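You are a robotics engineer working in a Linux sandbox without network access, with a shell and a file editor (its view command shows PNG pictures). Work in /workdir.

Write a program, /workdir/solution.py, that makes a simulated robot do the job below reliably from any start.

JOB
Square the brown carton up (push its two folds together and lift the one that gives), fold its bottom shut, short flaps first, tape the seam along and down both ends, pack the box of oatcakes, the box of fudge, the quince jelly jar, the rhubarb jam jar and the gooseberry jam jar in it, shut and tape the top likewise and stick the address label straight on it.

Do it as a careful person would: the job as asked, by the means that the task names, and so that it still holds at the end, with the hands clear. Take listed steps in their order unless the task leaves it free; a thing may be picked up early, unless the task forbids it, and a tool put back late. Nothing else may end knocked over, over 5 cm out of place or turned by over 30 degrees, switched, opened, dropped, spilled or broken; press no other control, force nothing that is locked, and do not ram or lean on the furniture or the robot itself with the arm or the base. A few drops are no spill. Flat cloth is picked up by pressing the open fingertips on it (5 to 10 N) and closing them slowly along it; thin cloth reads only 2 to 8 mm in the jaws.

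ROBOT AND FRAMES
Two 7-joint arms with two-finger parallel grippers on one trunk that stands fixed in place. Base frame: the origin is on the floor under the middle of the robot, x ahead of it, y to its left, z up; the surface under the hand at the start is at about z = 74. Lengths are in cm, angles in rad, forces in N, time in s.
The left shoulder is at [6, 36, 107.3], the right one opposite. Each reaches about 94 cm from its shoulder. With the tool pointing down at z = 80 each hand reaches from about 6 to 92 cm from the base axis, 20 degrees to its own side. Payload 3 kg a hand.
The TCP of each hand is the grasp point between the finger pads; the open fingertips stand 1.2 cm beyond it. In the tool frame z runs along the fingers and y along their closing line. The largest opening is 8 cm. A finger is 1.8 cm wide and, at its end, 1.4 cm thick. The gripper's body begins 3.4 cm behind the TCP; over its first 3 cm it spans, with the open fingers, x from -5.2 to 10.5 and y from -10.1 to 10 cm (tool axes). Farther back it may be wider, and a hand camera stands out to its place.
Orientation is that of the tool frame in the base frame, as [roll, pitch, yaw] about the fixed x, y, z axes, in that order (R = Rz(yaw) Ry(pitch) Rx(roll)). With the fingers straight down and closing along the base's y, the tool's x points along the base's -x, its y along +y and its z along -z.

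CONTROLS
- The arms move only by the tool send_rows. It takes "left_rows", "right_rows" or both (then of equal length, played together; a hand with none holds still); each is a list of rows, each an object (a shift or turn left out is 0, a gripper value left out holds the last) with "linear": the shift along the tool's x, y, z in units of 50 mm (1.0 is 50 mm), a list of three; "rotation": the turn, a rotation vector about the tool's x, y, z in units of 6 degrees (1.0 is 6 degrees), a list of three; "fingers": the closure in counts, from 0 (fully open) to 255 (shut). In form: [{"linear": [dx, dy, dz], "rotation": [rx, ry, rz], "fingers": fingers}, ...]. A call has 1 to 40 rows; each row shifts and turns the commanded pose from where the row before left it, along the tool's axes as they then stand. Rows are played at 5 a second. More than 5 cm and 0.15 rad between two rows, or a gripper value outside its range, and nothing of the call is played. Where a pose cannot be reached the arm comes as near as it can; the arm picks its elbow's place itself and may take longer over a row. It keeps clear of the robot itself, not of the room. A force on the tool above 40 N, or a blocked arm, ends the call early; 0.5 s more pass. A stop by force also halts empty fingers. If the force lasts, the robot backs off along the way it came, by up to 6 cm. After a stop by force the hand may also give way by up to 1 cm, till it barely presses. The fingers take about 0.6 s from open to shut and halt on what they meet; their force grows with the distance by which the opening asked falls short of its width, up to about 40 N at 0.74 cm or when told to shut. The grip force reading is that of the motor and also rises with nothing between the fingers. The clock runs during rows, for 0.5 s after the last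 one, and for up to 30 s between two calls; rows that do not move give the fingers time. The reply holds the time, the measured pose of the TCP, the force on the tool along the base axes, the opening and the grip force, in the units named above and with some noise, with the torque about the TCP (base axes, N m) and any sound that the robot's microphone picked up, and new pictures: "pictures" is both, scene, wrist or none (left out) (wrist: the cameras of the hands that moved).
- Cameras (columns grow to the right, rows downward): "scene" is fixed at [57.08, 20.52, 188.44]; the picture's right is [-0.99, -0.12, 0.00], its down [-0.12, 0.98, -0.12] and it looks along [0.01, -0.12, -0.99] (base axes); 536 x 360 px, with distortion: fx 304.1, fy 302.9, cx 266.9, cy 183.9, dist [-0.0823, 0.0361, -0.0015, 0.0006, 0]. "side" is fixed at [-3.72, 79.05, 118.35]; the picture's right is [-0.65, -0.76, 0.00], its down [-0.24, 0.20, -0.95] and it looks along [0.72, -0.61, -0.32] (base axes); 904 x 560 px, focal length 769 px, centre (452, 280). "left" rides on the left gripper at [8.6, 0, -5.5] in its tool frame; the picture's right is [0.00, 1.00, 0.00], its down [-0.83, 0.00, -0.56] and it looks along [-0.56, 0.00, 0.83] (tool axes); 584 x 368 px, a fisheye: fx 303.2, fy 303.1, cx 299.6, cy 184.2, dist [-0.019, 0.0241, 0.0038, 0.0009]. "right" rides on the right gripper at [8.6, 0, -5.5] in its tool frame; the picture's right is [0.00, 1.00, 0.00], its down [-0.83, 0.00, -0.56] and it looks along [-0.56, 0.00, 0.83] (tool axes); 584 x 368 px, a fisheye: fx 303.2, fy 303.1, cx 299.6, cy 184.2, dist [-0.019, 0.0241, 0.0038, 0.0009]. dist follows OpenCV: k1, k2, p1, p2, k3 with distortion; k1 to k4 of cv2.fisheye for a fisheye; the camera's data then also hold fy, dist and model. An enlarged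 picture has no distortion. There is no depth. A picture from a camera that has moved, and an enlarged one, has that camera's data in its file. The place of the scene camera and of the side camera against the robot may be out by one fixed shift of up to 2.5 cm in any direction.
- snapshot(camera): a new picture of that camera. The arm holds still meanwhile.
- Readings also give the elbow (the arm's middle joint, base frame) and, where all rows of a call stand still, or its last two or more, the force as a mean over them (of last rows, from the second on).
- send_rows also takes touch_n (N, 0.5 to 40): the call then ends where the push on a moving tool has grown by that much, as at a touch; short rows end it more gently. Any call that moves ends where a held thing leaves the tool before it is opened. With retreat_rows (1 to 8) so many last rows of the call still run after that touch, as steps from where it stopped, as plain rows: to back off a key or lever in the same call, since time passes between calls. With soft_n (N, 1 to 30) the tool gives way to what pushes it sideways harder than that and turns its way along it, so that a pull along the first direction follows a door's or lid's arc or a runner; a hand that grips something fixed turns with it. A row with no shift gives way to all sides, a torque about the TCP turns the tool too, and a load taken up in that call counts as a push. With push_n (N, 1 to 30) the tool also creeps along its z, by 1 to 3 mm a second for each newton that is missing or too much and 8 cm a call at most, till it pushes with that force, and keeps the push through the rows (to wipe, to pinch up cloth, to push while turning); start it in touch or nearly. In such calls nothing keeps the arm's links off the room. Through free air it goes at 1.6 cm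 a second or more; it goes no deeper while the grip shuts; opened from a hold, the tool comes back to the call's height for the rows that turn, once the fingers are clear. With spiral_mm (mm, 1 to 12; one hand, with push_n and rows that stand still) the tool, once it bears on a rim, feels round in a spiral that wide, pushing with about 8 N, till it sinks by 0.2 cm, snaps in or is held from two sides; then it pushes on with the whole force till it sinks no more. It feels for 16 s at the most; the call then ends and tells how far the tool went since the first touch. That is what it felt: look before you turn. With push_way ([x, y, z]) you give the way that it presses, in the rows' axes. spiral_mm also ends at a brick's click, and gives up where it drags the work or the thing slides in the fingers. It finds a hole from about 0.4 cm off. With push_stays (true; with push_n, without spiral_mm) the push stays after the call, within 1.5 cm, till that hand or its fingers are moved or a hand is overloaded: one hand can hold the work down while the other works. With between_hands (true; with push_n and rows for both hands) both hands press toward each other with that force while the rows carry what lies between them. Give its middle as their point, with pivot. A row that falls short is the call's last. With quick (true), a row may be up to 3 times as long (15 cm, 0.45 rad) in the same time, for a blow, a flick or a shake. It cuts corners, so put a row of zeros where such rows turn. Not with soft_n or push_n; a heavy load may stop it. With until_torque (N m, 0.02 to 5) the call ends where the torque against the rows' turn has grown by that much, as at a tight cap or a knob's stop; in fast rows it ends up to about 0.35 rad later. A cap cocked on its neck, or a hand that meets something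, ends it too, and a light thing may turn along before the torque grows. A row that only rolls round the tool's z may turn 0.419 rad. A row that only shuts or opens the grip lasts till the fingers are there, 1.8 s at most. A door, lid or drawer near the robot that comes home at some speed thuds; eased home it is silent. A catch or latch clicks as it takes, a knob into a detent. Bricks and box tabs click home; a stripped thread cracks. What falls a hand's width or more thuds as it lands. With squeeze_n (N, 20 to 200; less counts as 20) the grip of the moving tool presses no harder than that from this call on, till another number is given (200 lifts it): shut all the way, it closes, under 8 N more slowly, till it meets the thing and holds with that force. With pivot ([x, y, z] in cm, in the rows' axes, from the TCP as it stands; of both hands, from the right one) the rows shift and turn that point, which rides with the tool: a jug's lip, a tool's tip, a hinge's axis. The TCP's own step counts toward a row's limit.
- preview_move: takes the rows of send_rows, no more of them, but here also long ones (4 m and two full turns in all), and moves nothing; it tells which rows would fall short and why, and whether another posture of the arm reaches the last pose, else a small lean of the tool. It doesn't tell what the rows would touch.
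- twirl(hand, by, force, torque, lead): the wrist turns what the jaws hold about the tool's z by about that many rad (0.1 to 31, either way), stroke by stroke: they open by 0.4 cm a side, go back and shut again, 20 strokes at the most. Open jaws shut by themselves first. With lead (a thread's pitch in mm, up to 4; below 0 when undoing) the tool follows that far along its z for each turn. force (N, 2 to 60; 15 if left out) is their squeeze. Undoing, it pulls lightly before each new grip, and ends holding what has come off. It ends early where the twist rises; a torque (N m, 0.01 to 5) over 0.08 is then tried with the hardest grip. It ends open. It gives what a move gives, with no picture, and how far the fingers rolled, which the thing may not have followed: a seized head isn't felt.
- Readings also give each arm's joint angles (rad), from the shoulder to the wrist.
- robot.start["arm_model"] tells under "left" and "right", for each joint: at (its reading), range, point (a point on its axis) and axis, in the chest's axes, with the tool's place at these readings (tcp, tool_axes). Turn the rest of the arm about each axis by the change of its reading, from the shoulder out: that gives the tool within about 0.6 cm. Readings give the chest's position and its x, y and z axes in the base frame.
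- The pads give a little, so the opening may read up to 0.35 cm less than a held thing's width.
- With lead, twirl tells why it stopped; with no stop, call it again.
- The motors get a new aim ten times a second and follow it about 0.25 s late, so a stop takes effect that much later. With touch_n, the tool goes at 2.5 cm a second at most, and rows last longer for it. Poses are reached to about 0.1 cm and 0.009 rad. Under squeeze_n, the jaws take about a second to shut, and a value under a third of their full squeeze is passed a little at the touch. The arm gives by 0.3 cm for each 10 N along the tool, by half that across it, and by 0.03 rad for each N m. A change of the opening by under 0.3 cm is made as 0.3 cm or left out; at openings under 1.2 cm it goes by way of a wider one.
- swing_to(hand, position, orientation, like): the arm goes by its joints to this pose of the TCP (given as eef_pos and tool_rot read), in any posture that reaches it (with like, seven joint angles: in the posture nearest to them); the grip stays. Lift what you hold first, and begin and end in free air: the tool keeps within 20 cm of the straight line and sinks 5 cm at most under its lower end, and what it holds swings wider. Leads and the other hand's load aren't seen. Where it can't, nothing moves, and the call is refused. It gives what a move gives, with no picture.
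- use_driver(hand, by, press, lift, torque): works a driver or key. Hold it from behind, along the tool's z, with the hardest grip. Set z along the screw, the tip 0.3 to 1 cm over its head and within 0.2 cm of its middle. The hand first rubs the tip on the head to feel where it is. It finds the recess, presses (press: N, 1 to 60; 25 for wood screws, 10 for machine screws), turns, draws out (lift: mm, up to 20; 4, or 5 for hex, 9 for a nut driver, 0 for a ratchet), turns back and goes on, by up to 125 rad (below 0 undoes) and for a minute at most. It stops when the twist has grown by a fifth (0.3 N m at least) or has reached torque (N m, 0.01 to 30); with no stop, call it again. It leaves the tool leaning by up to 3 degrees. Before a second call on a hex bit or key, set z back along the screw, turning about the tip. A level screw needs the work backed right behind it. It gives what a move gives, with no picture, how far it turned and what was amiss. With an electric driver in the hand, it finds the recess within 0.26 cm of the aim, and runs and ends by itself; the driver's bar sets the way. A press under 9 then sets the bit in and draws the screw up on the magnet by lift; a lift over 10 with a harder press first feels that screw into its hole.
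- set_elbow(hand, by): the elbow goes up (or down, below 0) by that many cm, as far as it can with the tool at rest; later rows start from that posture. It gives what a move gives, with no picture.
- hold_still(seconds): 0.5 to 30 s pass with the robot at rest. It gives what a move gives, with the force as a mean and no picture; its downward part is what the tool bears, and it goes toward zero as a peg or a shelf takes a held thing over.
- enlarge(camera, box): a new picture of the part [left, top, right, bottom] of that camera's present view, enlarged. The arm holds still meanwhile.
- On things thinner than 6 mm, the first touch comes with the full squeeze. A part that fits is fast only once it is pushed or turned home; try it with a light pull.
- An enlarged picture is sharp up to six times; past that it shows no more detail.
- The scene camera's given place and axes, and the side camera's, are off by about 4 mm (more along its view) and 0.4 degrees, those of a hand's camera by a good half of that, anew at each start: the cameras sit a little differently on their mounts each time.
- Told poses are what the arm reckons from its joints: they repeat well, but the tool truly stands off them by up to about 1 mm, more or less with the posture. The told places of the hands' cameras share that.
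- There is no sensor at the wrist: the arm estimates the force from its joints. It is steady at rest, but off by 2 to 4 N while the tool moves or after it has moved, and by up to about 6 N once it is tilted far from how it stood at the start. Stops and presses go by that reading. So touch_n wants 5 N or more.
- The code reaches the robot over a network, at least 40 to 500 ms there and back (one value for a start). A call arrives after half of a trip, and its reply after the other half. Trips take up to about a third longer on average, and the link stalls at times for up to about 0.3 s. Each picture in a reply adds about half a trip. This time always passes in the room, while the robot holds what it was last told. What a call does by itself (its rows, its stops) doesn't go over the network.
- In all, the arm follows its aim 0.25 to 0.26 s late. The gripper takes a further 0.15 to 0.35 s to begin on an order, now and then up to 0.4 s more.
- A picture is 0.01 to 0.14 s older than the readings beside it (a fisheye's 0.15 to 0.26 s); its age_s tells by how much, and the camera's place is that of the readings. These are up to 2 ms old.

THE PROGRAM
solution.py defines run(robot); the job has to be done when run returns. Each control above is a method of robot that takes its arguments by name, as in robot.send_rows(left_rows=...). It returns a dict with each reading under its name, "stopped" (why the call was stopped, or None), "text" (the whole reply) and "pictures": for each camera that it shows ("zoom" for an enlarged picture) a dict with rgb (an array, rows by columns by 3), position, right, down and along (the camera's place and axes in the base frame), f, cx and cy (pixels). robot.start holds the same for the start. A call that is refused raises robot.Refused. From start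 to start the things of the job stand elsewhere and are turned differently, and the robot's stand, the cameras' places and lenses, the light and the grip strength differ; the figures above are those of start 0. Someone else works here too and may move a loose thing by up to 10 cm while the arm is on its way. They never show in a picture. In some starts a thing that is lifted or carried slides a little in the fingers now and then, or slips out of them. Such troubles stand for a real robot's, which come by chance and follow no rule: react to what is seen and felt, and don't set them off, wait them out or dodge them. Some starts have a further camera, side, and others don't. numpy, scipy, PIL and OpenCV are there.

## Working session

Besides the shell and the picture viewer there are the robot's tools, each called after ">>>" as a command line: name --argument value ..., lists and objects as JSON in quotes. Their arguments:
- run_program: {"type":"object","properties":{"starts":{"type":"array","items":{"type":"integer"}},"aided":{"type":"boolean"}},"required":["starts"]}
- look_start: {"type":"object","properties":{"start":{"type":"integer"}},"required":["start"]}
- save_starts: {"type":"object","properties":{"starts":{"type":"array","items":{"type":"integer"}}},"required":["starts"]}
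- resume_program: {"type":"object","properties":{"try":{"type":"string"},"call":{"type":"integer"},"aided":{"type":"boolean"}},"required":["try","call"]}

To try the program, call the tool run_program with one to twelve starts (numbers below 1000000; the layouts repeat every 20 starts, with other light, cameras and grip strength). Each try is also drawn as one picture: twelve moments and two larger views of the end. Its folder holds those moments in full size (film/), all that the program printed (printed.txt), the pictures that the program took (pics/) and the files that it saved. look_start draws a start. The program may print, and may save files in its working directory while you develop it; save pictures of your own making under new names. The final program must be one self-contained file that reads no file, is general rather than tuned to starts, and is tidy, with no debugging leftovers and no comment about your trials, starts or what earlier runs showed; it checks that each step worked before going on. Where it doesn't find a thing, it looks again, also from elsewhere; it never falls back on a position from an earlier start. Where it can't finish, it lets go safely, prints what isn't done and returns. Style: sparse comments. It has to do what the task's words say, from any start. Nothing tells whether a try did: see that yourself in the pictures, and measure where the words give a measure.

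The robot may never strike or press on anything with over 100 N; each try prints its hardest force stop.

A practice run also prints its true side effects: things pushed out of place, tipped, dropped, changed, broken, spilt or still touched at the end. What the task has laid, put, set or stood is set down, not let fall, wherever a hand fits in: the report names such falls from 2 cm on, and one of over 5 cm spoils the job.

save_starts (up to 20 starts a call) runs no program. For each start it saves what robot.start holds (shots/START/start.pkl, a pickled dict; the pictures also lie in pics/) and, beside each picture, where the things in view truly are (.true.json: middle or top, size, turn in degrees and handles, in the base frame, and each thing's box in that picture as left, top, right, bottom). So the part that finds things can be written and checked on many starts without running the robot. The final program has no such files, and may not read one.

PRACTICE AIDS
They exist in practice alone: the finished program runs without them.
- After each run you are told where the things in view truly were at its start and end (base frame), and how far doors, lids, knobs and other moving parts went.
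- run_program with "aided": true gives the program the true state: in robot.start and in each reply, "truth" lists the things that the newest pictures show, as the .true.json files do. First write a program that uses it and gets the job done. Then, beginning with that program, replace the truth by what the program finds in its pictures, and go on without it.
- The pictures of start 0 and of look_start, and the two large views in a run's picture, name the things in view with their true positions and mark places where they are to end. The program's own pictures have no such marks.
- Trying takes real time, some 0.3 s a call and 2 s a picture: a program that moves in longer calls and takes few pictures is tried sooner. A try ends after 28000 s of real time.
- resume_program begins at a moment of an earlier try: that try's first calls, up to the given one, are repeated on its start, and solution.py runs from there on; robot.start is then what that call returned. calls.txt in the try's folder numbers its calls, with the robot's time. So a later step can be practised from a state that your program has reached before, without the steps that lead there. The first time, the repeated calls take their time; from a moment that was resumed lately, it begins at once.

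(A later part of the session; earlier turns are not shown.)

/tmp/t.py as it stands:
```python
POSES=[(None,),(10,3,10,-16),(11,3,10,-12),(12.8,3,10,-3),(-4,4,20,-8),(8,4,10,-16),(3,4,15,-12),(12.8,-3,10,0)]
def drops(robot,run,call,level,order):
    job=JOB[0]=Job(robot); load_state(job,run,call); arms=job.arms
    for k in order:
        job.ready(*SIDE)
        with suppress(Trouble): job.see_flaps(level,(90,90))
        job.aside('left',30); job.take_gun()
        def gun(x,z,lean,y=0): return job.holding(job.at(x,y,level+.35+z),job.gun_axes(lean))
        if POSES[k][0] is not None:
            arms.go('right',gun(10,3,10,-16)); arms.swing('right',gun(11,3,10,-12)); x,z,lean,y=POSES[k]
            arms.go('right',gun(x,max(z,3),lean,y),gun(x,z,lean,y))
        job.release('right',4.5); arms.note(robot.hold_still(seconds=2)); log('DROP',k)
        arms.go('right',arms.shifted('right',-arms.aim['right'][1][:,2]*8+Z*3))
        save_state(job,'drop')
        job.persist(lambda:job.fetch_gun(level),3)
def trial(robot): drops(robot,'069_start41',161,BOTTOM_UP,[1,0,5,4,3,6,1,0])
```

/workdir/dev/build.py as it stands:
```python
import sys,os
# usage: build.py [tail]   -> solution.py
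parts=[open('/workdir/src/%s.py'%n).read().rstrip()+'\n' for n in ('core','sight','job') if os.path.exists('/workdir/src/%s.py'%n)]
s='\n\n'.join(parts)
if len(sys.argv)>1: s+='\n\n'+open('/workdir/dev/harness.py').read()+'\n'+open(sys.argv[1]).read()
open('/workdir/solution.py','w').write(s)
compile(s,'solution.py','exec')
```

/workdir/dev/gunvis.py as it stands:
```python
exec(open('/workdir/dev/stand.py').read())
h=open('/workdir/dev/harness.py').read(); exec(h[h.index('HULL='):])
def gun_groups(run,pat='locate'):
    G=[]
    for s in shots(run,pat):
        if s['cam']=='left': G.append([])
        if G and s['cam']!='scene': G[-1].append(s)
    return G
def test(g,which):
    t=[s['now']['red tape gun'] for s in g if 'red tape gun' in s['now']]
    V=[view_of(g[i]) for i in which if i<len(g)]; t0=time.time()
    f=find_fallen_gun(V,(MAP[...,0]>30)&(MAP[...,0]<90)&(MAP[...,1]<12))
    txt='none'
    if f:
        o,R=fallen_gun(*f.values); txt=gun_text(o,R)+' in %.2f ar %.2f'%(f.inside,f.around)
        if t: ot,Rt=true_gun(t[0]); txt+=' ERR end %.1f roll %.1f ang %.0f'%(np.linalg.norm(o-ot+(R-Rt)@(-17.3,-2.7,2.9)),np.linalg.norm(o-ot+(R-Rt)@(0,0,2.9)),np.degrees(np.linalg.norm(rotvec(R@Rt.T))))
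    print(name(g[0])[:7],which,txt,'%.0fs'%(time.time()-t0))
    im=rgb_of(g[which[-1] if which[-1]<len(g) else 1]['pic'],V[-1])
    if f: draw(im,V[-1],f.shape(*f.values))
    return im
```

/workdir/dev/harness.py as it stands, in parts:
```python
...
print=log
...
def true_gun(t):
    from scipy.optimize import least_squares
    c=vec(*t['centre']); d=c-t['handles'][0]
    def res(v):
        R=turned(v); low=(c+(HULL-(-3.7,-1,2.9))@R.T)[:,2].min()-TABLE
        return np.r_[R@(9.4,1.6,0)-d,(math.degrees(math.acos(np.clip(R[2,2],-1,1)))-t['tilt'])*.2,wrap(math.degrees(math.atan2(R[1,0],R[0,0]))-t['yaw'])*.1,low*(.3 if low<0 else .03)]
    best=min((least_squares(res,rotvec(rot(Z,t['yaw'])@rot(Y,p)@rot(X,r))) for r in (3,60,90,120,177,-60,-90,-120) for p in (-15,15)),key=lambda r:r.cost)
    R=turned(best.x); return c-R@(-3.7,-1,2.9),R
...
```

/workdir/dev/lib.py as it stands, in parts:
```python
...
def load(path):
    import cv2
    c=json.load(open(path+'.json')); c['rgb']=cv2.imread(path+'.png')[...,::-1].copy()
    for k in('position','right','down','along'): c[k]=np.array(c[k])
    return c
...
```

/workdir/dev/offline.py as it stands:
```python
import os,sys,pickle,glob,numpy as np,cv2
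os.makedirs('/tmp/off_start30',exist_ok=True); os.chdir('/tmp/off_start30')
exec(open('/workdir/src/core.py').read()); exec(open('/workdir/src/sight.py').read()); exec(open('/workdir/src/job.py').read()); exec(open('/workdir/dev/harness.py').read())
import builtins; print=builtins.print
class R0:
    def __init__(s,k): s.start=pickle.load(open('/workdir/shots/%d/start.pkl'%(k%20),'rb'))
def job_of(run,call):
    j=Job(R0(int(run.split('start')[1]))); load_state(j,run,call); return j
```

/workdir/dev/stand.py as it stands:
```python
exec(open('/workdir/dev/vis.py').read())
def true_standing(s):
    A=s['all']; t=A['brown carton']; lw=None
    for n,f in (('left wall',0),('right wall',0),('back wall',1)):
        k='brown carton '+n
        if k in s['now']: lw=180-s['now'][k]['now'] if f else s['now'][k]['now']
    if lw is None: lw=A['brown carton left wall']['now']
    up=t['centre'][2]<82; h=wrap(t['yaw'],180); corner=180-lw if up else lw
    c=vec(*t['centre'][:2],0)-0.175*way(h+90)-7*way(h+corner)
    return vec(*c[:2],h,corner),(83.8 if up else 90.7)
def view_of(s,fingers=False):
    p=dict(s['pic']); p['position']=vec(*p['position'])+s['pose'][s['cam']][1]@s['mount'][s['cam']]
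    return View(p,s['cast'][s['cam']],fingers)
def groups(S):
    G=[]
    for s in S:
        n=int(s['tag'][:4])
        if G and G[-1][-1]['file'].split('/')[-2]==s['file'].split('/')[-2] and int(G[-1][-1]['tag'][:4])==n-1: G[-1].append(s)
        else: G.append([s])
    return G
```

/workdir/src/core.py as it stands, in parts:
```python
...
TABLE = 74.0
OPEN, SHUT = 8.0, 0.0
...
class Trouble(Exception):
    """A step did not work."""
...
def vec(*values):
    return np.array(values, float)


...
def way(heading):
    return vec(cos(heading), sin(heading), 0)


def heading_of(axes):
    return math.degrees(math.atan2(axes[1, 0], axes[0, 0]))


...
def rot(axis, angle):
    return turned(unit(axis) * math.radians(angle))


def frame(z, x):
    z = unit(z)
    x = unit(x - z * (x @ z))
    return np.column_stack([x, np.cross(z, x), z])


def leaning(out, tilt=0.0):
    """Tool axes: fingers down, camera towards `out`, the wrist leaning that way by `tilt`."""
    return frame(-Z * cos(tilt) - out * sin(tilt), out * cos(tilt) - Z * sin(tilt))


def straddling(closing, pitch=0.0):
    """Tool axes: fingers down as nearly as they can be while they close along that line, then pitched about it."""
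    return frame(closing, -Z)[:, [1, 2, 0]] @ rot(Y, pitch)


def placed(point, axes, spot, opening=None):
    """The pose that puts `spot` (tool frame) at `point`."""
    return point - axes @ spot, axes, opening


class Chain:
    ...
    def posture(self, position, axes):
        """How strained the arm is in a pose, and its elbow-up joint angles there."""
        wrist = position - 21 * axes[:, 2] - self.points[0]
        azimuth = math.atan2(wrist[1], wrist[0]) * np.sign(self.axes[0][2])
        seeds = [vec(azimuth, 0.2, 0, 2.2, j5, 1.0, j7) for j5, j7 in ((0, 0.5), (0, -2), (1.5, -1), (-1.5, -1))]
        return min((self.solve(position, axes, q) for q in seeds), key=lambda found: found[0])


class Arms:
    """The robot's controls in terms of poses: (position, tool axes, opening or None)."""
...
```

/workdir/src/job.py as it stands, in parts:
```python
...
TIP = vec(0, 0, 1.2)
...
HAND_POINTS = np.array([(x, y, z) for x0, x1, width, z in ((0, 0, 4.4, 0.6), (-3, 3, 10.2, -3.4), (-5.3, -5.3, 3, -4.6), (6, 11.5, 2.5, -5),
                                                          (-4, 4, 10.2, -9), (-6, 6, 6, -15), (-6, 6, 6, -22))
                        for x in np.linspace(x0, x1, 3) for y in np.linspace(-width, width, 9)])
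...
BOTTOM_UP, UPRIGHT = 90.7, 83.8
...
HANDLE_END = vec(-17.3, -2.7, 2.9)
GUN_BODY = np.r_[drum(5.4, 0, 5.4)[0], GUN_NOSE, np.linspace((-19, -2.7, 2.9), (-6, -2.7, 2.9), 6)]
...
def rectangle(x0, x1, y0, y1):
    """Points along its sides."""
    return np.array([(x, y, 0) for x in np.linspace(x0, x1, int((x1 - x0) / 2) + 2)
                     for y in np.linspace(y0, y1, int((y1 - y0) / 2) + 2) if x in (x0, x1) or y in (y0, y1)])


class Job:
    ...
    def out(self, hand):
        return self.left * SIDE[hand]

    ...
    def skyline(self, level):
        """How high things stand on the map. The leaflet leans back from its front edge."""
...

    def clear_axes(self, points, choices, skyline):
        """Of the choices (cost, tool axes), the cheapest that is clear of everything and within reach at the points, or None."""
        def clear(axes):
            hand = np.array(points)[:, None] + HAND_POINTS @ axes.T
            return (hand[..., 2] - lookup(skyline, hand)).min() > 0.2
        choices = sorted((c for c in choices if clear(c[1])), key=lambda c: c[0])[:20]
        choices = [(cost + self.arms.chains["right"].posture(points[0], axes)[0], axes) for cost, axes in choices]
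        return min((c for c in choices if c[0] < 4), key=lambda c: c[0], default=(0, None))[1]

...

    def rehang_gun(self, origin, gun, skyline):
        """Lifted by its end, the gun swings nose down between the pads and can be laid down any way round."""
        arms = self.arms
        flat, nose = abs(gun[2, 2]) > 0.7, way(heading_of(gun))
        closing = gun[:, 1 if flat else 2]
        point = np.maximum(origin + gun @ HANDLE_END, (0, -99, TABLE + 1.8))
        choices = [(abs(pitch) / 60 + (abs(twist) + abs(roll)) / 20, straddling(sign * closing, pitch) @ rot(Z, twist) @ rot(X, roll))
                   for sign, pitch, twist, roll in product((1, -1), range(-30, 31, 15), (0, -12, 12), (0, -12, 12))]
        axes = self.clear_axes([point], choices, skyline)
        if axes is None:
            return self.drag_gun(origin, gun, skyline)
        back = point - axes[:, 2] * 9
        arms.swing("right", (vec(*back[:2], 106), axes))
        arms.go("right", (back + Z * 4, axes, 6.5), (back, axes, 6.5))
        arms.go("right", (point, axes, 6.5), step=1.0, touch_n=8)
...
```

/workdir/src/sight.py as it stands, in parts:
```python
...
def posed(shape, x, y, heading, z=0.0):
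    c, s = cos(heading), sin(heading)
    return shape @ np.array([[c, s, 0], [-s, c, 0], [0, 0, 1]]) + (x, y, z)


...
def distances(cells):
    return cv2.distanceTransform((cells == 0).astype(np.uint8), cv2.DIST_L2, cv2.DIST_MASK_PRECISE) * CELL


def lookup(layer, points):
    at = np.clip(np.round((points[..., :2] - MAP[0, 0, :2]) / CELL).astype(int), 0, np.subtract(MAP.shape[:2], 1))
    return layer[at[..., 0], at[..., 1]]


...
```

>>> resume_program --try "runs/069_start41" --call 161 --aided true

```text
start 41: the program ran to its end; ended at 385 s after 54 calls; force stops 1, the hardest at 40 N; side effects: none; picture: runs/072_start41/film.png
truly, at the start (base frame, cm): brown carton middle [45.9, 12.6, 74.2], turned -91.0 degrees; box of oatcakes middle [54.0, 37.0, 77.4], turned -143.0 degrees; brown carton inside top [41.7, 12.7, 81.3], turned -91.0 degrees; box of fudge middle [43.1, 39.8, 77.1], turned -143.0 degrees; quince jelly jar middle [44.2, 54.1, 77.5], turned -143.0 degrees; rhubarb jam jar middle [37.6, 47.9, 77.5], turned -143.0 degrees; gooseberry jam jar middle [49.6, 46.9, 77.5], turned -143.0 degrees; address label middle [49.3, -38.8, 81.5], turned -99.0 degrees; preserves tray middle [46.3, 43.8, 74.5], turned -143.0 degrees; carton leaflet middle [75.7, 7.0, 87.3], turned -91.0 degrees; brown carton back top flap middle [53.9, -1.6, 75.1], turned to 0.0 degrees (shut 90.0, open 0.0); brown carton back wall middle [45.5, -1.4, 75.1], turned to 178.0 degrees (shut 90.0, open 0.0); brown carton front top flap middle [54.2, 12.4, 74.2], turned to 0.0 degrees (shut 90.0, open 0.0); brown carton left top flap middle [53.9, 15.4, 74.8], turned to 0.0 degrees (shut 90.0, open 0.0); brown carton left wall middle [45.9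, 15.6, 74.8], turned to 2.0 degrees (shut 90.0, open 0.0); brown carton back bottom flap middle [37.1, -1.1, 75.1], turned to 0.0 degrees (shut 90.0, open 0.0)
truly, at the end (base frame, cm): brown carton middle [49.9, 14.9, 85.9], turned 177.0 degrees; box of oatcakes middle [54.0, 37.0, 77.4], turned -143.0 degrees; brown carton inside top [49.5, 7.7, 90.1], turned 177.0 degrees; box of fudge middle [43.1, 39.8, 77.1], turned -143.0 degrees; quince jelly jar middle [44.2, 54.1, 77.5], turned -143.0 degrees; rhubarb jam jar middle [37.6, 47.9, 77.5], turned -143.0 degrees; gooseberry jam jar middle [49.6, 46.9, 77.5], turned -143.0 degrees; address label middle [49.3, -38.8, 81.5], turned -99.0 degrees; brown carton left bottom flap middle [55.8, 7.5, 90.3], turned to 90.0 degrees (shut 90.0, open 0.0); red tape gun middle [64.9, -4.0, 81.4], turned -136.0 degrees; brown carton back bottom flap middle [48.6, 4.2, 90.7], turned to 90.3 degrees (shut 90.0, open 0.0); brown carton left wall middle [59.3, 7.2, 85.9], turned to 87.3 degrees (shut 90.0, open 0.0); brown carton back wall middle [48.4, 0.6, 85.9], turned to 92.7 degrees (shut 90.0, open 0.0); brown carton front bottom flap middle [49.7, 11.3, 90.7], turned to 90.3 degrees (shut 90.0, open 0.0); carton leaflet middle [78.9, 6.6, 87.3], turned -88.0 degrees; brown carton right bottom flap middle [42.5, 8.0, 90.3], turned to 90.0 degrees (shut 90.0, open 0.0)
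truly, parts that move: brown carton back top flap turns from 90 (shut) to 0 (open) degrees: 0 at the start, 0 to 4.6 on the way, 0.9 at the end; brown carton back wall turns from 90 (shut) to 0 (open) degrees: 178 at the start, 45.3 to 178 on the way, 92.7 at the end; brown carton front top flap turns from 90 (shut) to 0 (open) degrees: 0 at the start, -0.8 to 2.5 on the way, 1.3 at the end; brown carton left top flap turns from 90 (shut) to 0 (open) degrees: 0 at the start, 0 to 0.1 on the way, 0.1 at the end; brown carton left wall turns from 90 (shut) to 0 (open) degrees: 2 at the start, 2 to 134.7 on the way, 87.3 at the end; brown carton back bottom flap turns from 90 (shut) to 0 (open) degrees: 0 at the start, -1.7 to 90.3 on the way, 90.3 at the end; brown carton left bottom flap turns from 90 (shut) to 0 (open) degrees: 0 at the start, 0 to 101.5 on the way, 90 at the end; brown carton right bottom flap turns from 90 (shut) to 0 (open) degrees: -0 at the start, -0.1 to 103.6 on the way, 90 at the end
```

```bash
cd /workdir; tail -32 runs/072_start41/log.txt | cut -c1-230; python3 - <<'E'
import pickle,cv2,glob,numpy as np
fs=sorted(glob.glob('runs/072_start41/shot_*locate*right*'))
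print(len(fs)); fs=fs[:6]
ims=[cv2.imdecode(pickle.load(open(f,'rb'))['pic']['rgb'],1)[:,:,::-1] for f in fs]
cv2.imwrite('/tmp/m.png',cv2.resize(np.vstack([np.hstack(ims[:3]),np.hstack(ims[3:])]),None,fx=.8,fy=.8,interpolation=cv2.INTER_AREA))
E
```

```text
DROP 1
#179 drops:1809 t=322 R[ 58.1 -18.3 114.8] F[ 4 -3 -2] w4.49
#180 ready:711 t=324 L[ 49.9  20.7 114. ] F[-2  1  2] w7.99
#181 ready:711 t=327 R[ 48.4  -5.4 114.1] F[ 0 -1  0] w4.49
SEE [49.14  7.65 -3.28] -> [49.2   7.66 -2.92] 0 [88. 91. 94. 90. 93.] [409 0.000 0.07] cpu 0.6 | true [49.9, 14.9, 85.9] 177.0/90 bb=90 Bw=93 fb=90 lb=90 lw=87 rb=90 rw=87
#184 aside:714 t=330 L[ 51.1  41.5 112. ] F[-2  1  0] w7.99
#185 locate_gun:1275 t=333 R[ 46.5 -24.  118. ] F[0 0 1] w4.49
#186 locate_gun:1276 t=334 R[ 46.5 -24.  118.1] F[ 0 -1  1] w7.99
#188 locate_gun:1283 t=338 R[ 57.8  -3.4 106. ] F[ 0 -1  3] w7.99
#190 locate_gun:1283 t=342 R[ 65.7 -11.3 106. ] F[0 0 1] w7.99
GUNPOSE gun [60.5 -4.2 79.5] head -136 slope -16 roll -93 TRUE gun [60.6 -4.1 79.2] head -136 slope -19 roll -90 ERR end 0.9 roll 0.2
RETRY Trouble('the tape gun lies where the hand cannot get at it') [('fetch_gun', 1298), ('rehang_gun', 1232), ('drag_gun', 1213)] [292 0.000 0.14] [326 0.000 0.03] [1348 0.201 0.20] [3668 0.110 0.13] [3686 0.113 0.11] [3721 0.000
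#192 ready:711 t=349 L[ 49.9  20.7 114. ] F[-1  0  1] w7.99
#193 ready:711 t=351 R[ 48.5  -5.4 114. ] F[ 2 -2  2] w7.99
SEE [49.2   7.66 -2.92] -> [49.18  7.68 -3.18] 0 [87. 92. 97. 89. 95.] [412 0.000 0.07] cpu 0.5 | true [49.9, 14.9, 85.9] 177.0/90 bb=90 Bw=93 fb=90 lb=90 lw=87 rb=90 rw=87
#196 aside:714 t=354 L[ 51.   41.6 112.1] F[-1  1  1] w7.99
#197 locate_gun:1275 t=356 R[ 46.5 -24.  118. ] F[ 1 -1  2] w7.99
#198 locate_gun:1276 t=357
#200 locate_gun:1283 t=360 R[ 57.7  -3.  106. ] F[ 0 -1  3] w7.99
#202 locate_gun:1283 t=364 R[ 65.8 -11.1 106. ] F[1 0 1] w7.99
GUNPOSE gun [60.5 -4.  79.6] head -136 slope -16 roll -93 TRUE gun [60.6 -4.1 79.2] head -136 slope -19 roll -90 ERR end 0.8 roll 0.2
RETRY Trouble('the tape gun lies where the hand cannot get at it') [('fetch_gun', 1298), ('rehang_gun', 1232), ('drag_gun', 1213)] [284 0.001 0.14] [315 0.000 0.02] [1120 0.142 0.18] [3546 0.083 0.17] [3749 0.113 0.12] [3762 0.000
#204 ready:711 t=370 L[ 49.9  20.5 114.1] F[-1  2  0] w7.99
#205 ready:711 t=372 R[ 48.5  -5.3 114. ] F[5 1 3] w7.99
SEE [49.18  7.68 -3.18] -> [49.2   7.71 -3.08] 0 [87. 92. 99. 97. 99.] [411 0.000 0.07] cpu 0.5 | true [49.9, 14.9, 85.9] 177.0/90 bb=90 Bw=93 fb=90 lb=90 lw=87 rb=90 rw=87
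#208 aside:714 t=374 L[ 51.1  41.8 112. ] F[-1  0  2] w7.99
#209 locate_gun:1275 t=377 R[ 46.6 -24.  118. ] F[ 1 -1  3] w7.99
#210 locate_gun:1276 t=378
#212 locate_gun:1283 t=382 R[ 57.8  -3.3 106. ] F[0 0 2] w7.99
#214 locate_gun:1283 t=385 R[ 65.8 -11.2 106.1] F[0 0 3] w7.99
GUNPOSE gun [60.6 -4.1 79.4] head -136 slope -16 roll -91 TRUE gun [60.6 -4.1 79.2] head -136 slope -19 roll -90 ERR end 1.0 roll 0.1
FAILED Trouble('the tape gun lies where the hand cannot get at it') [('drops', 1811), ('persist', 756), ('<lambda>', 1811), ('fetch_gun', 1298), ('rehang_gun', 1232), ('drag_gun', 1213)]
12
```

View /tmp/m.png

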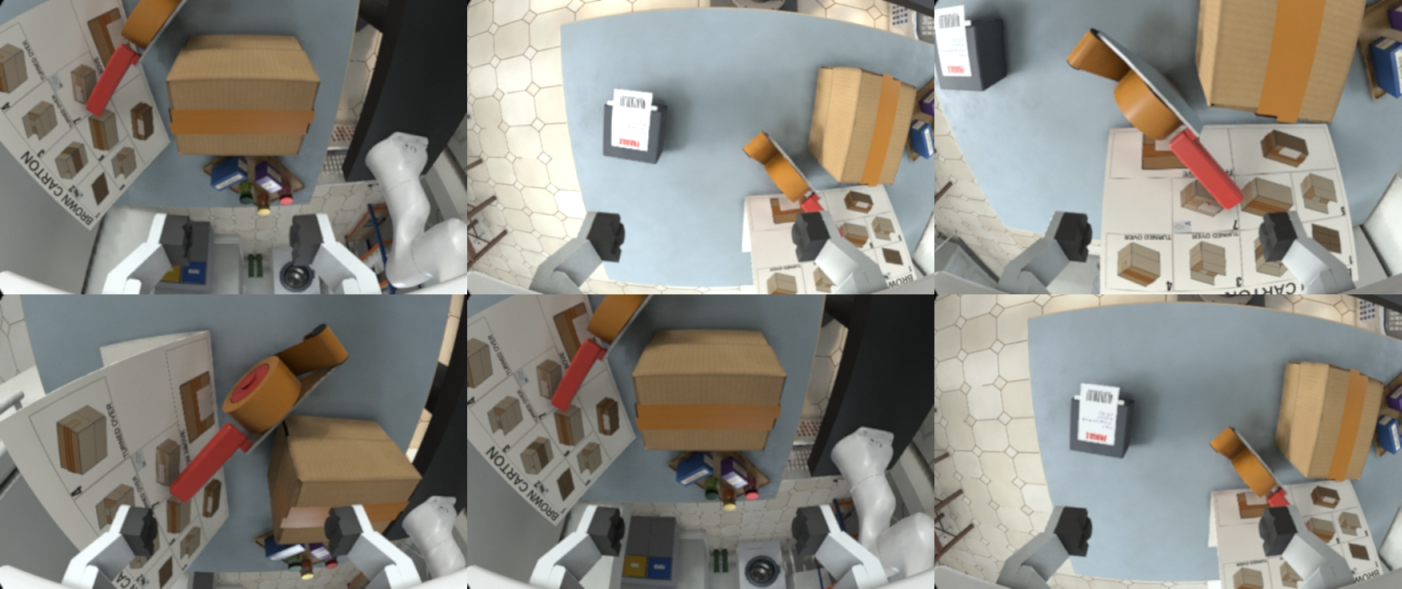

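```bash
cd /workdir && python3 - <<'E'
import pickle,glob
for d in sorted(glob.glob('runs/069_*'))+['runs/072_start41']:
    last=None; out=[]
    for f in sorted(glob.glob(d+'/shot_*')):
        s=pickle.load(open(f,'rb')); t=s['now'].get('carton leaflet')
        if t and (t['centre'],t['yaw'])!=last: last=(t['centre'],t['yaw']); out.append('%s %s %s'%(s['tag'],t['centre'][:2],t['yaw']))
    print(d[5:],out, t and t['size'])
E
grep -E "stopped|thud" runs/072_start41/log.txt | cut -c1-200
```

```text
069_start30 ['0012_calibrate [85.2, -13.0] -92.0'] None
069_start39 ['0010_calibrate [70.7, 1.8] -86.0', '0166_bare_seam [70.8, 1.8] -86.0', '0402_see_hold [71.0, 1.8] -87.0', '0511_see_hold [71.5, 1.9] -87.0'] [42.0, 19.3, 26.5]
069_start41 [] None
069_start42 [] None
069_start45 [] None
069_start46 [] None
069_start47 ['0019_calibrate [86.8, 8.9] -81.0'] None
069_start48 ['0244_pick [91.4, -5.0] -92.0'] None
072_start41 ['0191_locate_gun [78.9, 6.6] -88.0'] [42.0, 19.3, 26.5]
#177 release:721 t=318 R[ 58.5 -10.3 112.7] F[ 3 -2 -1] w4.49 heard: thud
```

```bash
cd /workdir && python3 - <<'E'
import pickle,glob,cv2,numpy as np
a=cv2.imread(sorted(glob.glob('runs/072_start41/film/*'))[0]); fs=sorted(glob.glob('runs/072_start41/film/*')); print(fs)
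g=sorted(glob.glob('runs/069_start41/film/*')); print(g[-1],a.shape)
ims=[cv2.imread(f) for f in (g[0],g[-1],fs[-3],fs[-1])]
cv2.imwrite('/tmp/m.png',cv2.resize(np.vstack([np.hstack(ims[:2]),np.hstack(ims[2:])]),None,fx=.7,fy=.7,interpolation=cv2.INTER_AREA))
E
```

```text
['runs/072_start41/film/00_0s.png', 'runs/072_start41/film/01_18s.png', 'runs/072_start41/film/02_42s.png', 'runs/072_start41/film/03_63s.png', 'runs/072_start41/film/04_91s.png', 'runs/072_start41/film/05_117s.png', 'runs/072_start41/film/06_152s.png', 'runs/072_start41/film/07_182s.png', 'runs/072_start41/film/08_225s.png', 'runs/072_start41/film/09_264s.png', 'runs/072_start41/film/10_330s.png', 'runs/072_start41/film/11_385s.png']
runs/069_start41/film/11_774s.png (400, 640, 3)
```

View /tmp/m.png

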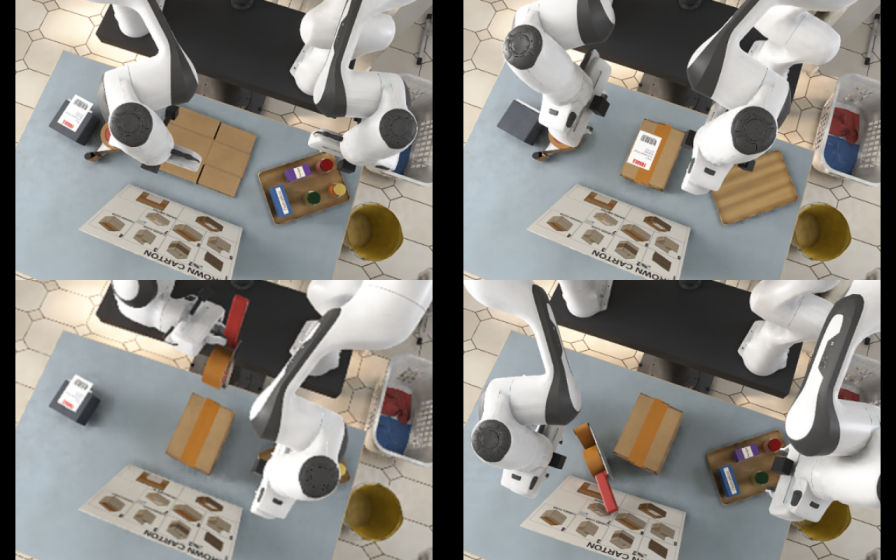

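```bash
cd /workdir && python3 - <<'E'
s=open('/workdir/src/job.py').read()
a=s.index('    def clear_axes('); b=s.index('    def rehang_gun(')
s=s[:a]+'''    def clear_axes(self, points, choices, skyline, least=0.2):
        """Of the choices (cost, tool axes), the cheapest that is clear of everything and within reach at the points, or None."""
        def gap(axes):
            hand = np.array(points)[:, None] + HAND_POINTS @ axes.T
            return (hand[..., 2] - lookup(skyline, hand)).min()
        choices = sorted(((cost - min(gap(axes), 0), axes) for cost, axes in choices if gap(axes) > least), key=lambda c: c[0])[:20]
        strains = [self.arms.chains["right"].posture(points[0], axes)[0] for _, axes in choices]
        return min(((cost + s, axes) for (cost, axes), s in zip(choices, strains) if s < 3), key=lambda c: c[0], default=(0, None))[1]

    def drag_gun(self, origin, gun, skyline):
        """Press on the roll and slide the gun to where the hand has room around its handle. On edge, it is tipped over."""
        arms = self.arms
        roll, end, body = origin + gun[:, 2] * 2.9, origin + gun @ HANDLE_END, origin + GUN_BODY @ gun.T
        free = skyline < TABLE + 1
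        room = distances(~free) - distances(free)
        shifts = np.array([(x, y, 0) for x in range(-26, 16, 2) for y in range(-24, 25, 2)], float)
        if abs(gun[2, 2]) < 0.5:
            shifts = shifts[np.abs(np.abs(shifts @ gun[:, 2]) - 9) < 2]
        hand = end + posed(rectangle(-4, 4, -10, 10), 0, 0, heading_of(gun))
        gaps = [lookup(room, shifts[:, None] + hand).min(1), lookup(room, shifts[:, None] + body).min(1), roll[0] + shifts[:, 0] - self.edge - 7]
        gaps += [lookup(room, shifts[:, None] * t + body).min(1) + 2 for t in (0.3, 0.6)]
        shift = shifts[np.argmax(-np.exp(-np.array(gaps) / 2).sum(0) - 0.015 * np.linalg.norm(shifts, axis=1))]
        top = roll + Z * min(2.9 / max(abs(gun[2, 2]), 0.1), 5.4) + TIP
        choices = [((abs(tilt) + abs(lean)) / 20, leaning(way(heading), tilt) @ rot(X, lean))
                   for heading, tilt, lean in product(range(90, 361, 30), (0, 12, -12, 24, -24), (0, 15, -15))]
        axes = self.clear_axes([top + shift * t for t in (0, 0.5, 1)], choices, skyline, -5)
        if axes is None:
            raise Trouble("the tape gun lies where the hand cannot get at it")
        arms.swing("right", (vec(*top[:2], 106), axes))
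        arms.go("right", (top + Z * 3, axes, SHUT))
        arms.go("right", (top - Z * 2, axes, SHUT), step=0.3, touch_n=7)
        arms.go("right", arms.shifted("right", -Z * 0.25), step=0.2)
        arms.go("right", arms.shifted("right", shift), step=0.5, touch_n=20)
        arms.go("right", arms.shifted("right", Z * 22))

'''+s[b:]
s=s.replace("straddling(sign * closing, pitch) @ rot(Z, twist) @ rot(X, roll))","\n                    frame(sign * closing, -Z)[:, [1, 2, 0]] @ rot(Y, pitch) @ rot(Z, twist) @ rot(X, roll))").replace("/ 20, \n","/ 20,\n")
open('/workdir/src/job.py','w').write(s)
c=open('/workdir/src/core.py').read()
a=c.index('def straddling'); b=c.index('def placed('); c=c[:a]+c[b:]
open('/workdir/src/core.py','w').write(c)
E
cat > /tmp/a.py <<'E'
exec(open('/workdir/dev/offline.py').read())
j=job_of('072_start41',179); j.centre=vec(49.2,7.7,0); j.heading=-3
s=pickle.load(open(glob.glob('/workdir/runs/072_start41/shot_*0191_locate*')[0],'rb'))
o,R=true_gun(s['all']['red tape gun']); sk=j.skyline(BOTTOM_UP)
class A:
    chains=j.arms.chains; aim=j.arms.aim
    def swing(s,h,p): print('swing',p[0],heading_of(p[1]),p[1][:,2]); s.aim[h]=p[:2]
    def go(s,h,*P,**k):
        print('go',P[0][0],P[-1][0],round(heading_of(P[-1][1])),P[-1][1][:,2],len(P),round(max(s.chains[h].posture(*p[:2])[0] for p in P[::3]+P[-1:]),1)); s.aim[h]=P[-1][:2]
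    def grip(s,*a,**k): return 2.1
    shifted=Arms.shifted
j.arms=A(); t=time.time()
j.rehang_gun(o,R,sk); print(time.time()-t)
E
python3 /tmp/a.py; python3 dev/build.py /tmp/t.py
```

```text
swing [ 62.63  -6.22 106.  ] -90.00000000000001 [ 0.  0. -1.]
go [62.63 -6.22 88.85] [62.63 -6.22 88.85] -90 [ 0.  0. -1.] 1 0.0
go [62.63 -6.22 83.85] [62.63 -6.22 83.85] -90 [ 0.  0. -1.] 1 0.0
go [62.63 -6.22 83.6 ] [62.63 -6.22 83.6 ] -90 [ 0.  0. -1.] 1 0.0
go [ 36.63 -20.22  83.6 ] [ 36.63 -20.22  83.6 ] -90 [ 0.  0. -1.] 1 0.1
go [ 36.63 -20.22 105.6 ] [ 36.63 -20.22 105.6 ] -90 [ 0.  0. -1.] 1 0.0
1.263206958770752
```

>>> resume_program --try "runs/069_start41" --call 161 --aided true

```text
start 41: the program ran to its end; ended at 1697 s after 612 calls; force stops 2, the hardest at 40 N; side effects: parcel gun was dropped, not set down; picture: runs/073_start41/film.png
truly, at the start (base frame, cm): brown carton middle [45.9, 12.6, 74.2], turned -91.0 degrees; box of oatcakes middle [54.0, 37.0, 77.4], turned -143.0 degrees; brown carton inside top [41.7, 12.7, 81.3], turned -91.0 degrees; box of fudge middle [43.1, 39.8, 77.1], turned -143.0 degrees; quince jelly jar middle [44.2, 54.1, 77.5], turned -143.0 degrees; rhubarb jam jar middle [37.6, 47.9, 77.5], turned -143.0 degrees; gooseberry jam jar middle [49.6, 46.9, 77.5], turned -143.0 degrees; address label middle [49.3, -38.8, 81.5], turned -99.0 degrees; preserves tray middle [46.3, 43.8, 74.5], turned -143.0 degrees; carton leaflet middle [75.7, 7.0, 87.3], turned -91.0 degrees; brown carton back top flap middle [53.9, -1.6, 75.1], turned to 0.0 degrees (shut 90.0, open 0.0); brown carton back wall middle [45.5, -1.4, 75.1], turned to 178.0 degrees (shut 90.0, open 0.0); brown carton front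 top flap middle [54.2, 12.4, 74.2], turned to 0.0 degrees (shut 90.0, open 0.0); brown carton left top flap middle [53.9, 15.4, 74.8], turned to 0.0 degrees (shut 90.0, open 0.0); brown carton left wall middle [45.9, 15.6, 74.8], turned to 2.0 degrees (shut 90.0, open 0.0); brown carton back bottom flap middle [37.1, -1.1, 75.1], turned to 0.0 degrees (shut 90.0, open 0.0)
truly, at the end (base frame, cm): brown carton middle [31.6, 35.2, 85.9], turned 177.0 degrees; box of oatcakes middle [54.0, 37.0, 77.4], turned -143.0 degrees; brown carton inside top [31.2, 28.0, 90.1], turned 177.0 degrees; box of fudge middle [43.1, 39.8, 77.1], turned -143.0 degrees; quince jelly jar middle [44.2, 54.1, 77.5], turned -143.0 degrees; rhubarb jam jar middle [37.6, 47.9, 77.5], turned -143.0 degrees; gooseberry jam jar middle [49.6, 46.9, 77.5], turned -143.0 degrees; address label middle [49.3, -38.8, 81.5], turned -99.0 degrees; label feeder middle [51.9, -39.2, 77.7], turned -99.0 degrees; red tape gun middle [49.0, -24.4, 76.9], turned 0.0 degrees; brown carton front bottom flap middle [31.4, 31.6, 90.7], turned to 90.3 degrees (shut 90.0, open 0.0); brown carton left bottom flap middle [37.5, 27.8, 90.3], turned to 90.0 degrees (shut 90.0, open 0.0); brown carton right bottom flap middle [24.3, 28.3, 90.3], turned to 90.0 degrees (shut 90.0, open 0.0); brown carton back bottom flap middle [30.4, 24.4, 90.7], turned to 90.4 degrees (shut 90.0, open 0.0); brown carton front top flap middle [31.6, 35.1, 77.5], turned to 1.4 degrees (shut 90.0, open 0.0); brown carton right wall middle [20.7, 28.6, 85.9], turned to 87.3 degrees (shut 90.0, open 0.0)
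truly, parts that move: brown carton back top flap turns from 90 (shut) to 0 (open) degrees: 0 at the start, -1.5 to 4.6 on the way, 0.8 at the end; brown carton back wall turns from 90 (shut) to 0 (open) degrees: 178 at the start, 45.3 to 178 on the way, 92.7 at the end; brown carton front top flap turns from 90 (shut) to 0 (open) degrees: 0 at the start, -0.8 to 2.5 on the way, 1.4 at the end; brown carton left top flap turns from 90 (shut) to 0 (open) degrees: 0 at the start, 0 to 1.3 on the way, 1.3 at the end; brown carton left wall turns from 90 (shut) to 0 (open) degrees: 2 at the start, 2 to 134.7 on the way, 87.3 at the end; brown carton back bottom flap turns from 90 (shut) to 0 (open) degrees: 0 at the start, -1.7 to 90.5 on the way, 90.4 at the end; brown carton left bottom flap turns from 90 (shut) to 0 (open) degrees: 0 at the start, 0 to 101.5 on the way, 90 at the end; brown carton right bottom flap turns from 90 (shut) to 0 (open) degrees: -0 at the start, -0.1 to 103.6 on the way, 90 at the end
```

```bash
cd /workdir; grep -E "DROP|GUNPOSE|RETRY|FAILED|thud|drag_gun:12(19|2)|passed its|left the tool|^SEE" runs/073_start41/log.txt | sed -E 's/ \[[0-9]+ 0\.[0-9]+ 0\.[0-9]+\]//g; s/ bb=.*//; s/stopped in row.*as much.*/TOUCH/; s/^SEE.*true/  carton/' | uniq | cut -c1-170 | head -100
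```

```text
  carton [49.9, 14.9, 85.9] 177.0/90
#177 release:716 t=318 R[ 58.4 -10.3 112.6] F[ 3 -3 -1] w4.49 heard: thud
DROP 1
  carton [49.9, 14.9, 85.9] 177.0/90
GUNPOSE gun [62.6 -5.7 79.3] head -172 slope -24 roll -90 TRUE gun [62.7 -5.8 79.2] head -174 slope -28 roll -90 ERR end 1.2 roll 0.2
#197 drag_gun:1211 t=365 R[ 45.7 -18.5  85.8] F[1 1 2] w0.99 stopped in row 2 (right hand): the force on the tool passed its limit at 40 N (the readings are from after th
RETRY Trouble('stopped in row 2 (right hand): the force on the tool passed its limit at 40 N (the readings are from after the stop); the [('fetch_gun', 1291), ('rehang_gu
  carton [49.9, 14.9, 85.9] 177.0/90
GUNPOSE gun [ 52.2 -15.2  80.4] head -172 slope 25 roll -90 TRUE gun [ 52.1 -15.1  79.2] head -173 slope 20 roll -90 ERR end 0.3 roll 1.2
  carton [49.9, 14.9, 85.9] 177.0/90
GUNPOSE gun [ 48.7 -25.4  80.4] head 153 slope 4 roll 170 TRUE gun [ 48.9 -25.   79.8] head 153 slope 3 roll 178 ERR end 0.2 roll 0.6
  carton [49.9, 14.9, 85.9] 177.0/90
GUNPOSE gun [ 41.4 -10.1  80.2] head 154 slope 3 roll 173 TRUE gun [ 41.8 -10.   79.8] head 153 slope 3 roll 178 ERR end 0.4 roll 0.5
  carton [49.9, 14.9, 85.9] 177.0/90
GUNPOSE gun [ 51.7 -23.4  74.8] head 2 slope 6 roll -1 TRUE gun [ 51.5 -23.3  74. ] head 2 slope -0 roll 0 ERR end 0.9 roll 0.8
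  carton [49.9, 14.9, 85.9] 177.0/90
DROP 0
  carton [49.9, 14.9, 85.9] 177.0/90
GUNPOSE gun [ 44.3 -11.3  74.5] head -171 slope 3 roll -0 TRUE gun [ 44.5 -11.5  74. ] head -171 slope -0 roll 0 ERR end 0.5 roll 0.5
  carton [49.9, 14.9, 85.9] 177.0/90
GUNPOSE gun [ 40.2 -21.3  74.4] head -168 slope 3 roll -1 TRUE gun [ 40.4 -21.4  74. ] head -168 slope -0 roll 0 ERR end 0.4 roll 0.4
  carton [49.9, 14.9, 85.9] 177.0/90
GUNPOSE gun [ 51.8 -23.3  74.2] head 1 slope 1 roll -1 TRUE gun [ 51.7 -23.3  74. ] head 2 slope -0 roll 0 ERR end 0.3 roll 0.2
  carton [49.9, 14.9, 85.9] 177.0/90
#354 release:716 t=723 R[ 56.3 -10.1 113.6] F[ 6 -4 -2] w4.49 | [47.2, 17.8, 85.9] -174.0/90 heard: thud
DROP 5
  carton [47.1, 18.0, 85.9] -174.0/90
GUNPOSE gun [54.6 -1.3 74.5] head -163 slope 3 roll -0 TRUE gun [54.8 -1.5 74. ] head -162 slope -0 roll 0 ERR end 0.6 roll 0.5
  carton [47.1, 18.0, 85.9] -174.0/90
GUNPOSE gun [ 38.4 -19.2  74.7] head -163 slope 5 roll -0 TRUE gun [ 38.7 -19.4  74. ] head -162 slope -0 roll 0 ERR end 0.9 roll 0.7
  carton [47.1, 18.0, 85.9] -174.0/90
GUNPOSE gun [ 51.5 -23.5  74.3] head 2 slope 2 roll -1 TRUE gun [ 51.3 -23.2  74. ] head 3 slope -0 roll 0 ERR end 0.2 roll 0.3
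  carton [47.1, 18.0, 85.9] -174.0/90
#427 drops:1801 t=899 | [47.4, 26.4, 85.9] 177.0/90 heard: thud
DROP 4
  carton [47.4, 26.4, 85.9] 177.0/90
GUNPOSE gun [28.9  1.9 74.5] head -173 slope 4 roll -0 TRUE gun [29.   1.8 74. ] head -173 slope -0 roll 0 ERR end 0.6 roll 0.5
  carton [47.4, 26.4, 85.9] 177.0/90
GUNPOSE gun [39.  -9.8 74.8] head -169 slope 6 roll -1 TRUE gun [ 38.9 -10.1  74. ] head -169 slope -0 roll 0 ERR end 1.0 roll 0.9
RETRY Trouble('a hand did not get where it was sent') [('fetch_gun', 1291), ('rehang_gun', 1255)]
  carton [47.4, 26.4, 85.9] 177.0/90
GUNPOSE gun [ 54.6 -23.1  74.7] head 0 slope 5 roll -1 TRUE gun [ 54.2 -23.   74. ] head 1 slope -0 roll 0 ERR end 0.8 roll 0.7
  carton [47.4, 26.4, 85.9] 177.0/90
#499 release:716 t=1069 R[ 59.5  13.8 112.5] F[ 4 -5  0] w4.49 | [36.1, 27.5, 85.9] 169.0/90 heard: thud
DROP 3
  carton [36.1, 27.5, 85.9] 169.0/90
GUNPOSE gun [65.7  1.2 80.1] head -86 slope 5 roll -175 TRUE gun [65.9  1.4 79.8] head -87 slope 3 roll 178 ERR end 0.3 roll 0.5
  carton [36.1, 27.5, 85.9] 169.0/90
GUNPOSE gun [ 41.  -15.9  79.8] head -96 slope 3 roll -178 TRUE gun [ 41.2 -15.7  79.8] head -96 slope 3 roll 178 ERR end 0.2 roll 0.2
  carton [36.1, 27.5, 85.9] 169.0/90
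GUNPOSE gun [ 52.1 -23.3  74.6] head 1 slope 4 roll -1 TRUE gun [ 51.8 -23.2  74. ] head 2 slope 0 roll -0 ERR end 0.7 roll 0.6
  carton [36.1, 27.5, 85.9] 169.0/90
#571 release:716 t=1237 R[ 33.4   7.  113.4] F[ 5 -3 -2] w4.49 | [32.2, 33.3, 85.9] -178.0/90 heard: thud
DROP 6
  carton [32.2, 33.3, 85.9] -178.0/90
GUNPOSE gun [36.4 13.4 74.6] head -168 slope 4 roll -1 TRUE gun [36.6 13.5 74. ] head -168 slope -0 roll 0 ERR end 0.7 roll 0.6
  carton [31.6, 35.2, 85.9] 177.0/90
GUNPOSE gun [ 52.  -23.6  74.2] head -0 slope 1 roll -2 TRUE gun [ 51.9 -23.5  74. ] head 0 slope 0 roll -0 ERR end 0.2 roll 0.2
  carton [31.6, 35.2, 85.9] 177.0/90
#624 release:716 t=1362 R[ 40.2  10.  112.5] F[ 4 -1 -3] w4.49 heard: thud
DROP 1
  carton [31.6, 35.2, 85.9] 177.0/90
RETRY Trouble('a hand did not get where it was sent') [('fetch_gun', 1286), ('locate_logged', 1785), ('locate_gun', 1276), ('swing', 221)]
  carton [31.6, 35.2, 85.9] 177.0/90
GUNPOSE gun [56.8  6.6 79.8] head -158 slope 3 roll -180 TRUE gun [57.1  6.5 79.8] head -158 slope 3 roll 178 ERR end 0.3 roll 0.3
  carton [31.6, 35.2, 85.9] 177.0/90
GUNPOSE gun [57.   6.2 79.8] head -158 slope 3 roll 178 TRUE gun [57.3  6.2 79.8] head -157 slope 3 roll 178 ERR end 0.3 roll 0.3
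  carton [31.6, 35.2, 85.9] 177.0/90
GUNPOSE gun [39.8  4.3 79.8] head -156 slope 3 roll 180 TRUE gun [40.1  4.2 79.8] head -156 slope 3 roll 178 ERR end 0.3 roll 0.3
  carton [31.6, 35.2, 85.9] 177.0/90
GUNPOSE gun [ 52.9 -23.8  74.2] head 0 slope 1 roll -1 TRUE gun [ 52.8 -23.5  74. ] head 2 slope -0 roll 0 ERR end 0.2 roll 0.3
  carton [31.6, 35.2, 85.9] 177.0/90
DROP 0
  carton [31.6, 35.2, 85.9] 177.0/90
GUNPOSE gun [ 47.9 -11.5  74.8] head -178 slope 6 roll -1 TRUE gun [ 47.7 -11.7  74. ] head -178 slope -0 roll 0 ERR end 1.0 roll 0.9
  carton [31.6, 35.2, 85.9] 177.0/90
GUNPOSE gun [ 52.9 -23.5  74.3] head -1 slope 2 roll -1 TRUE gun [ 52.7 -23.4  74. ] head 1 slope 0 roll -0 ERR end 0.5 roll 0.4
```

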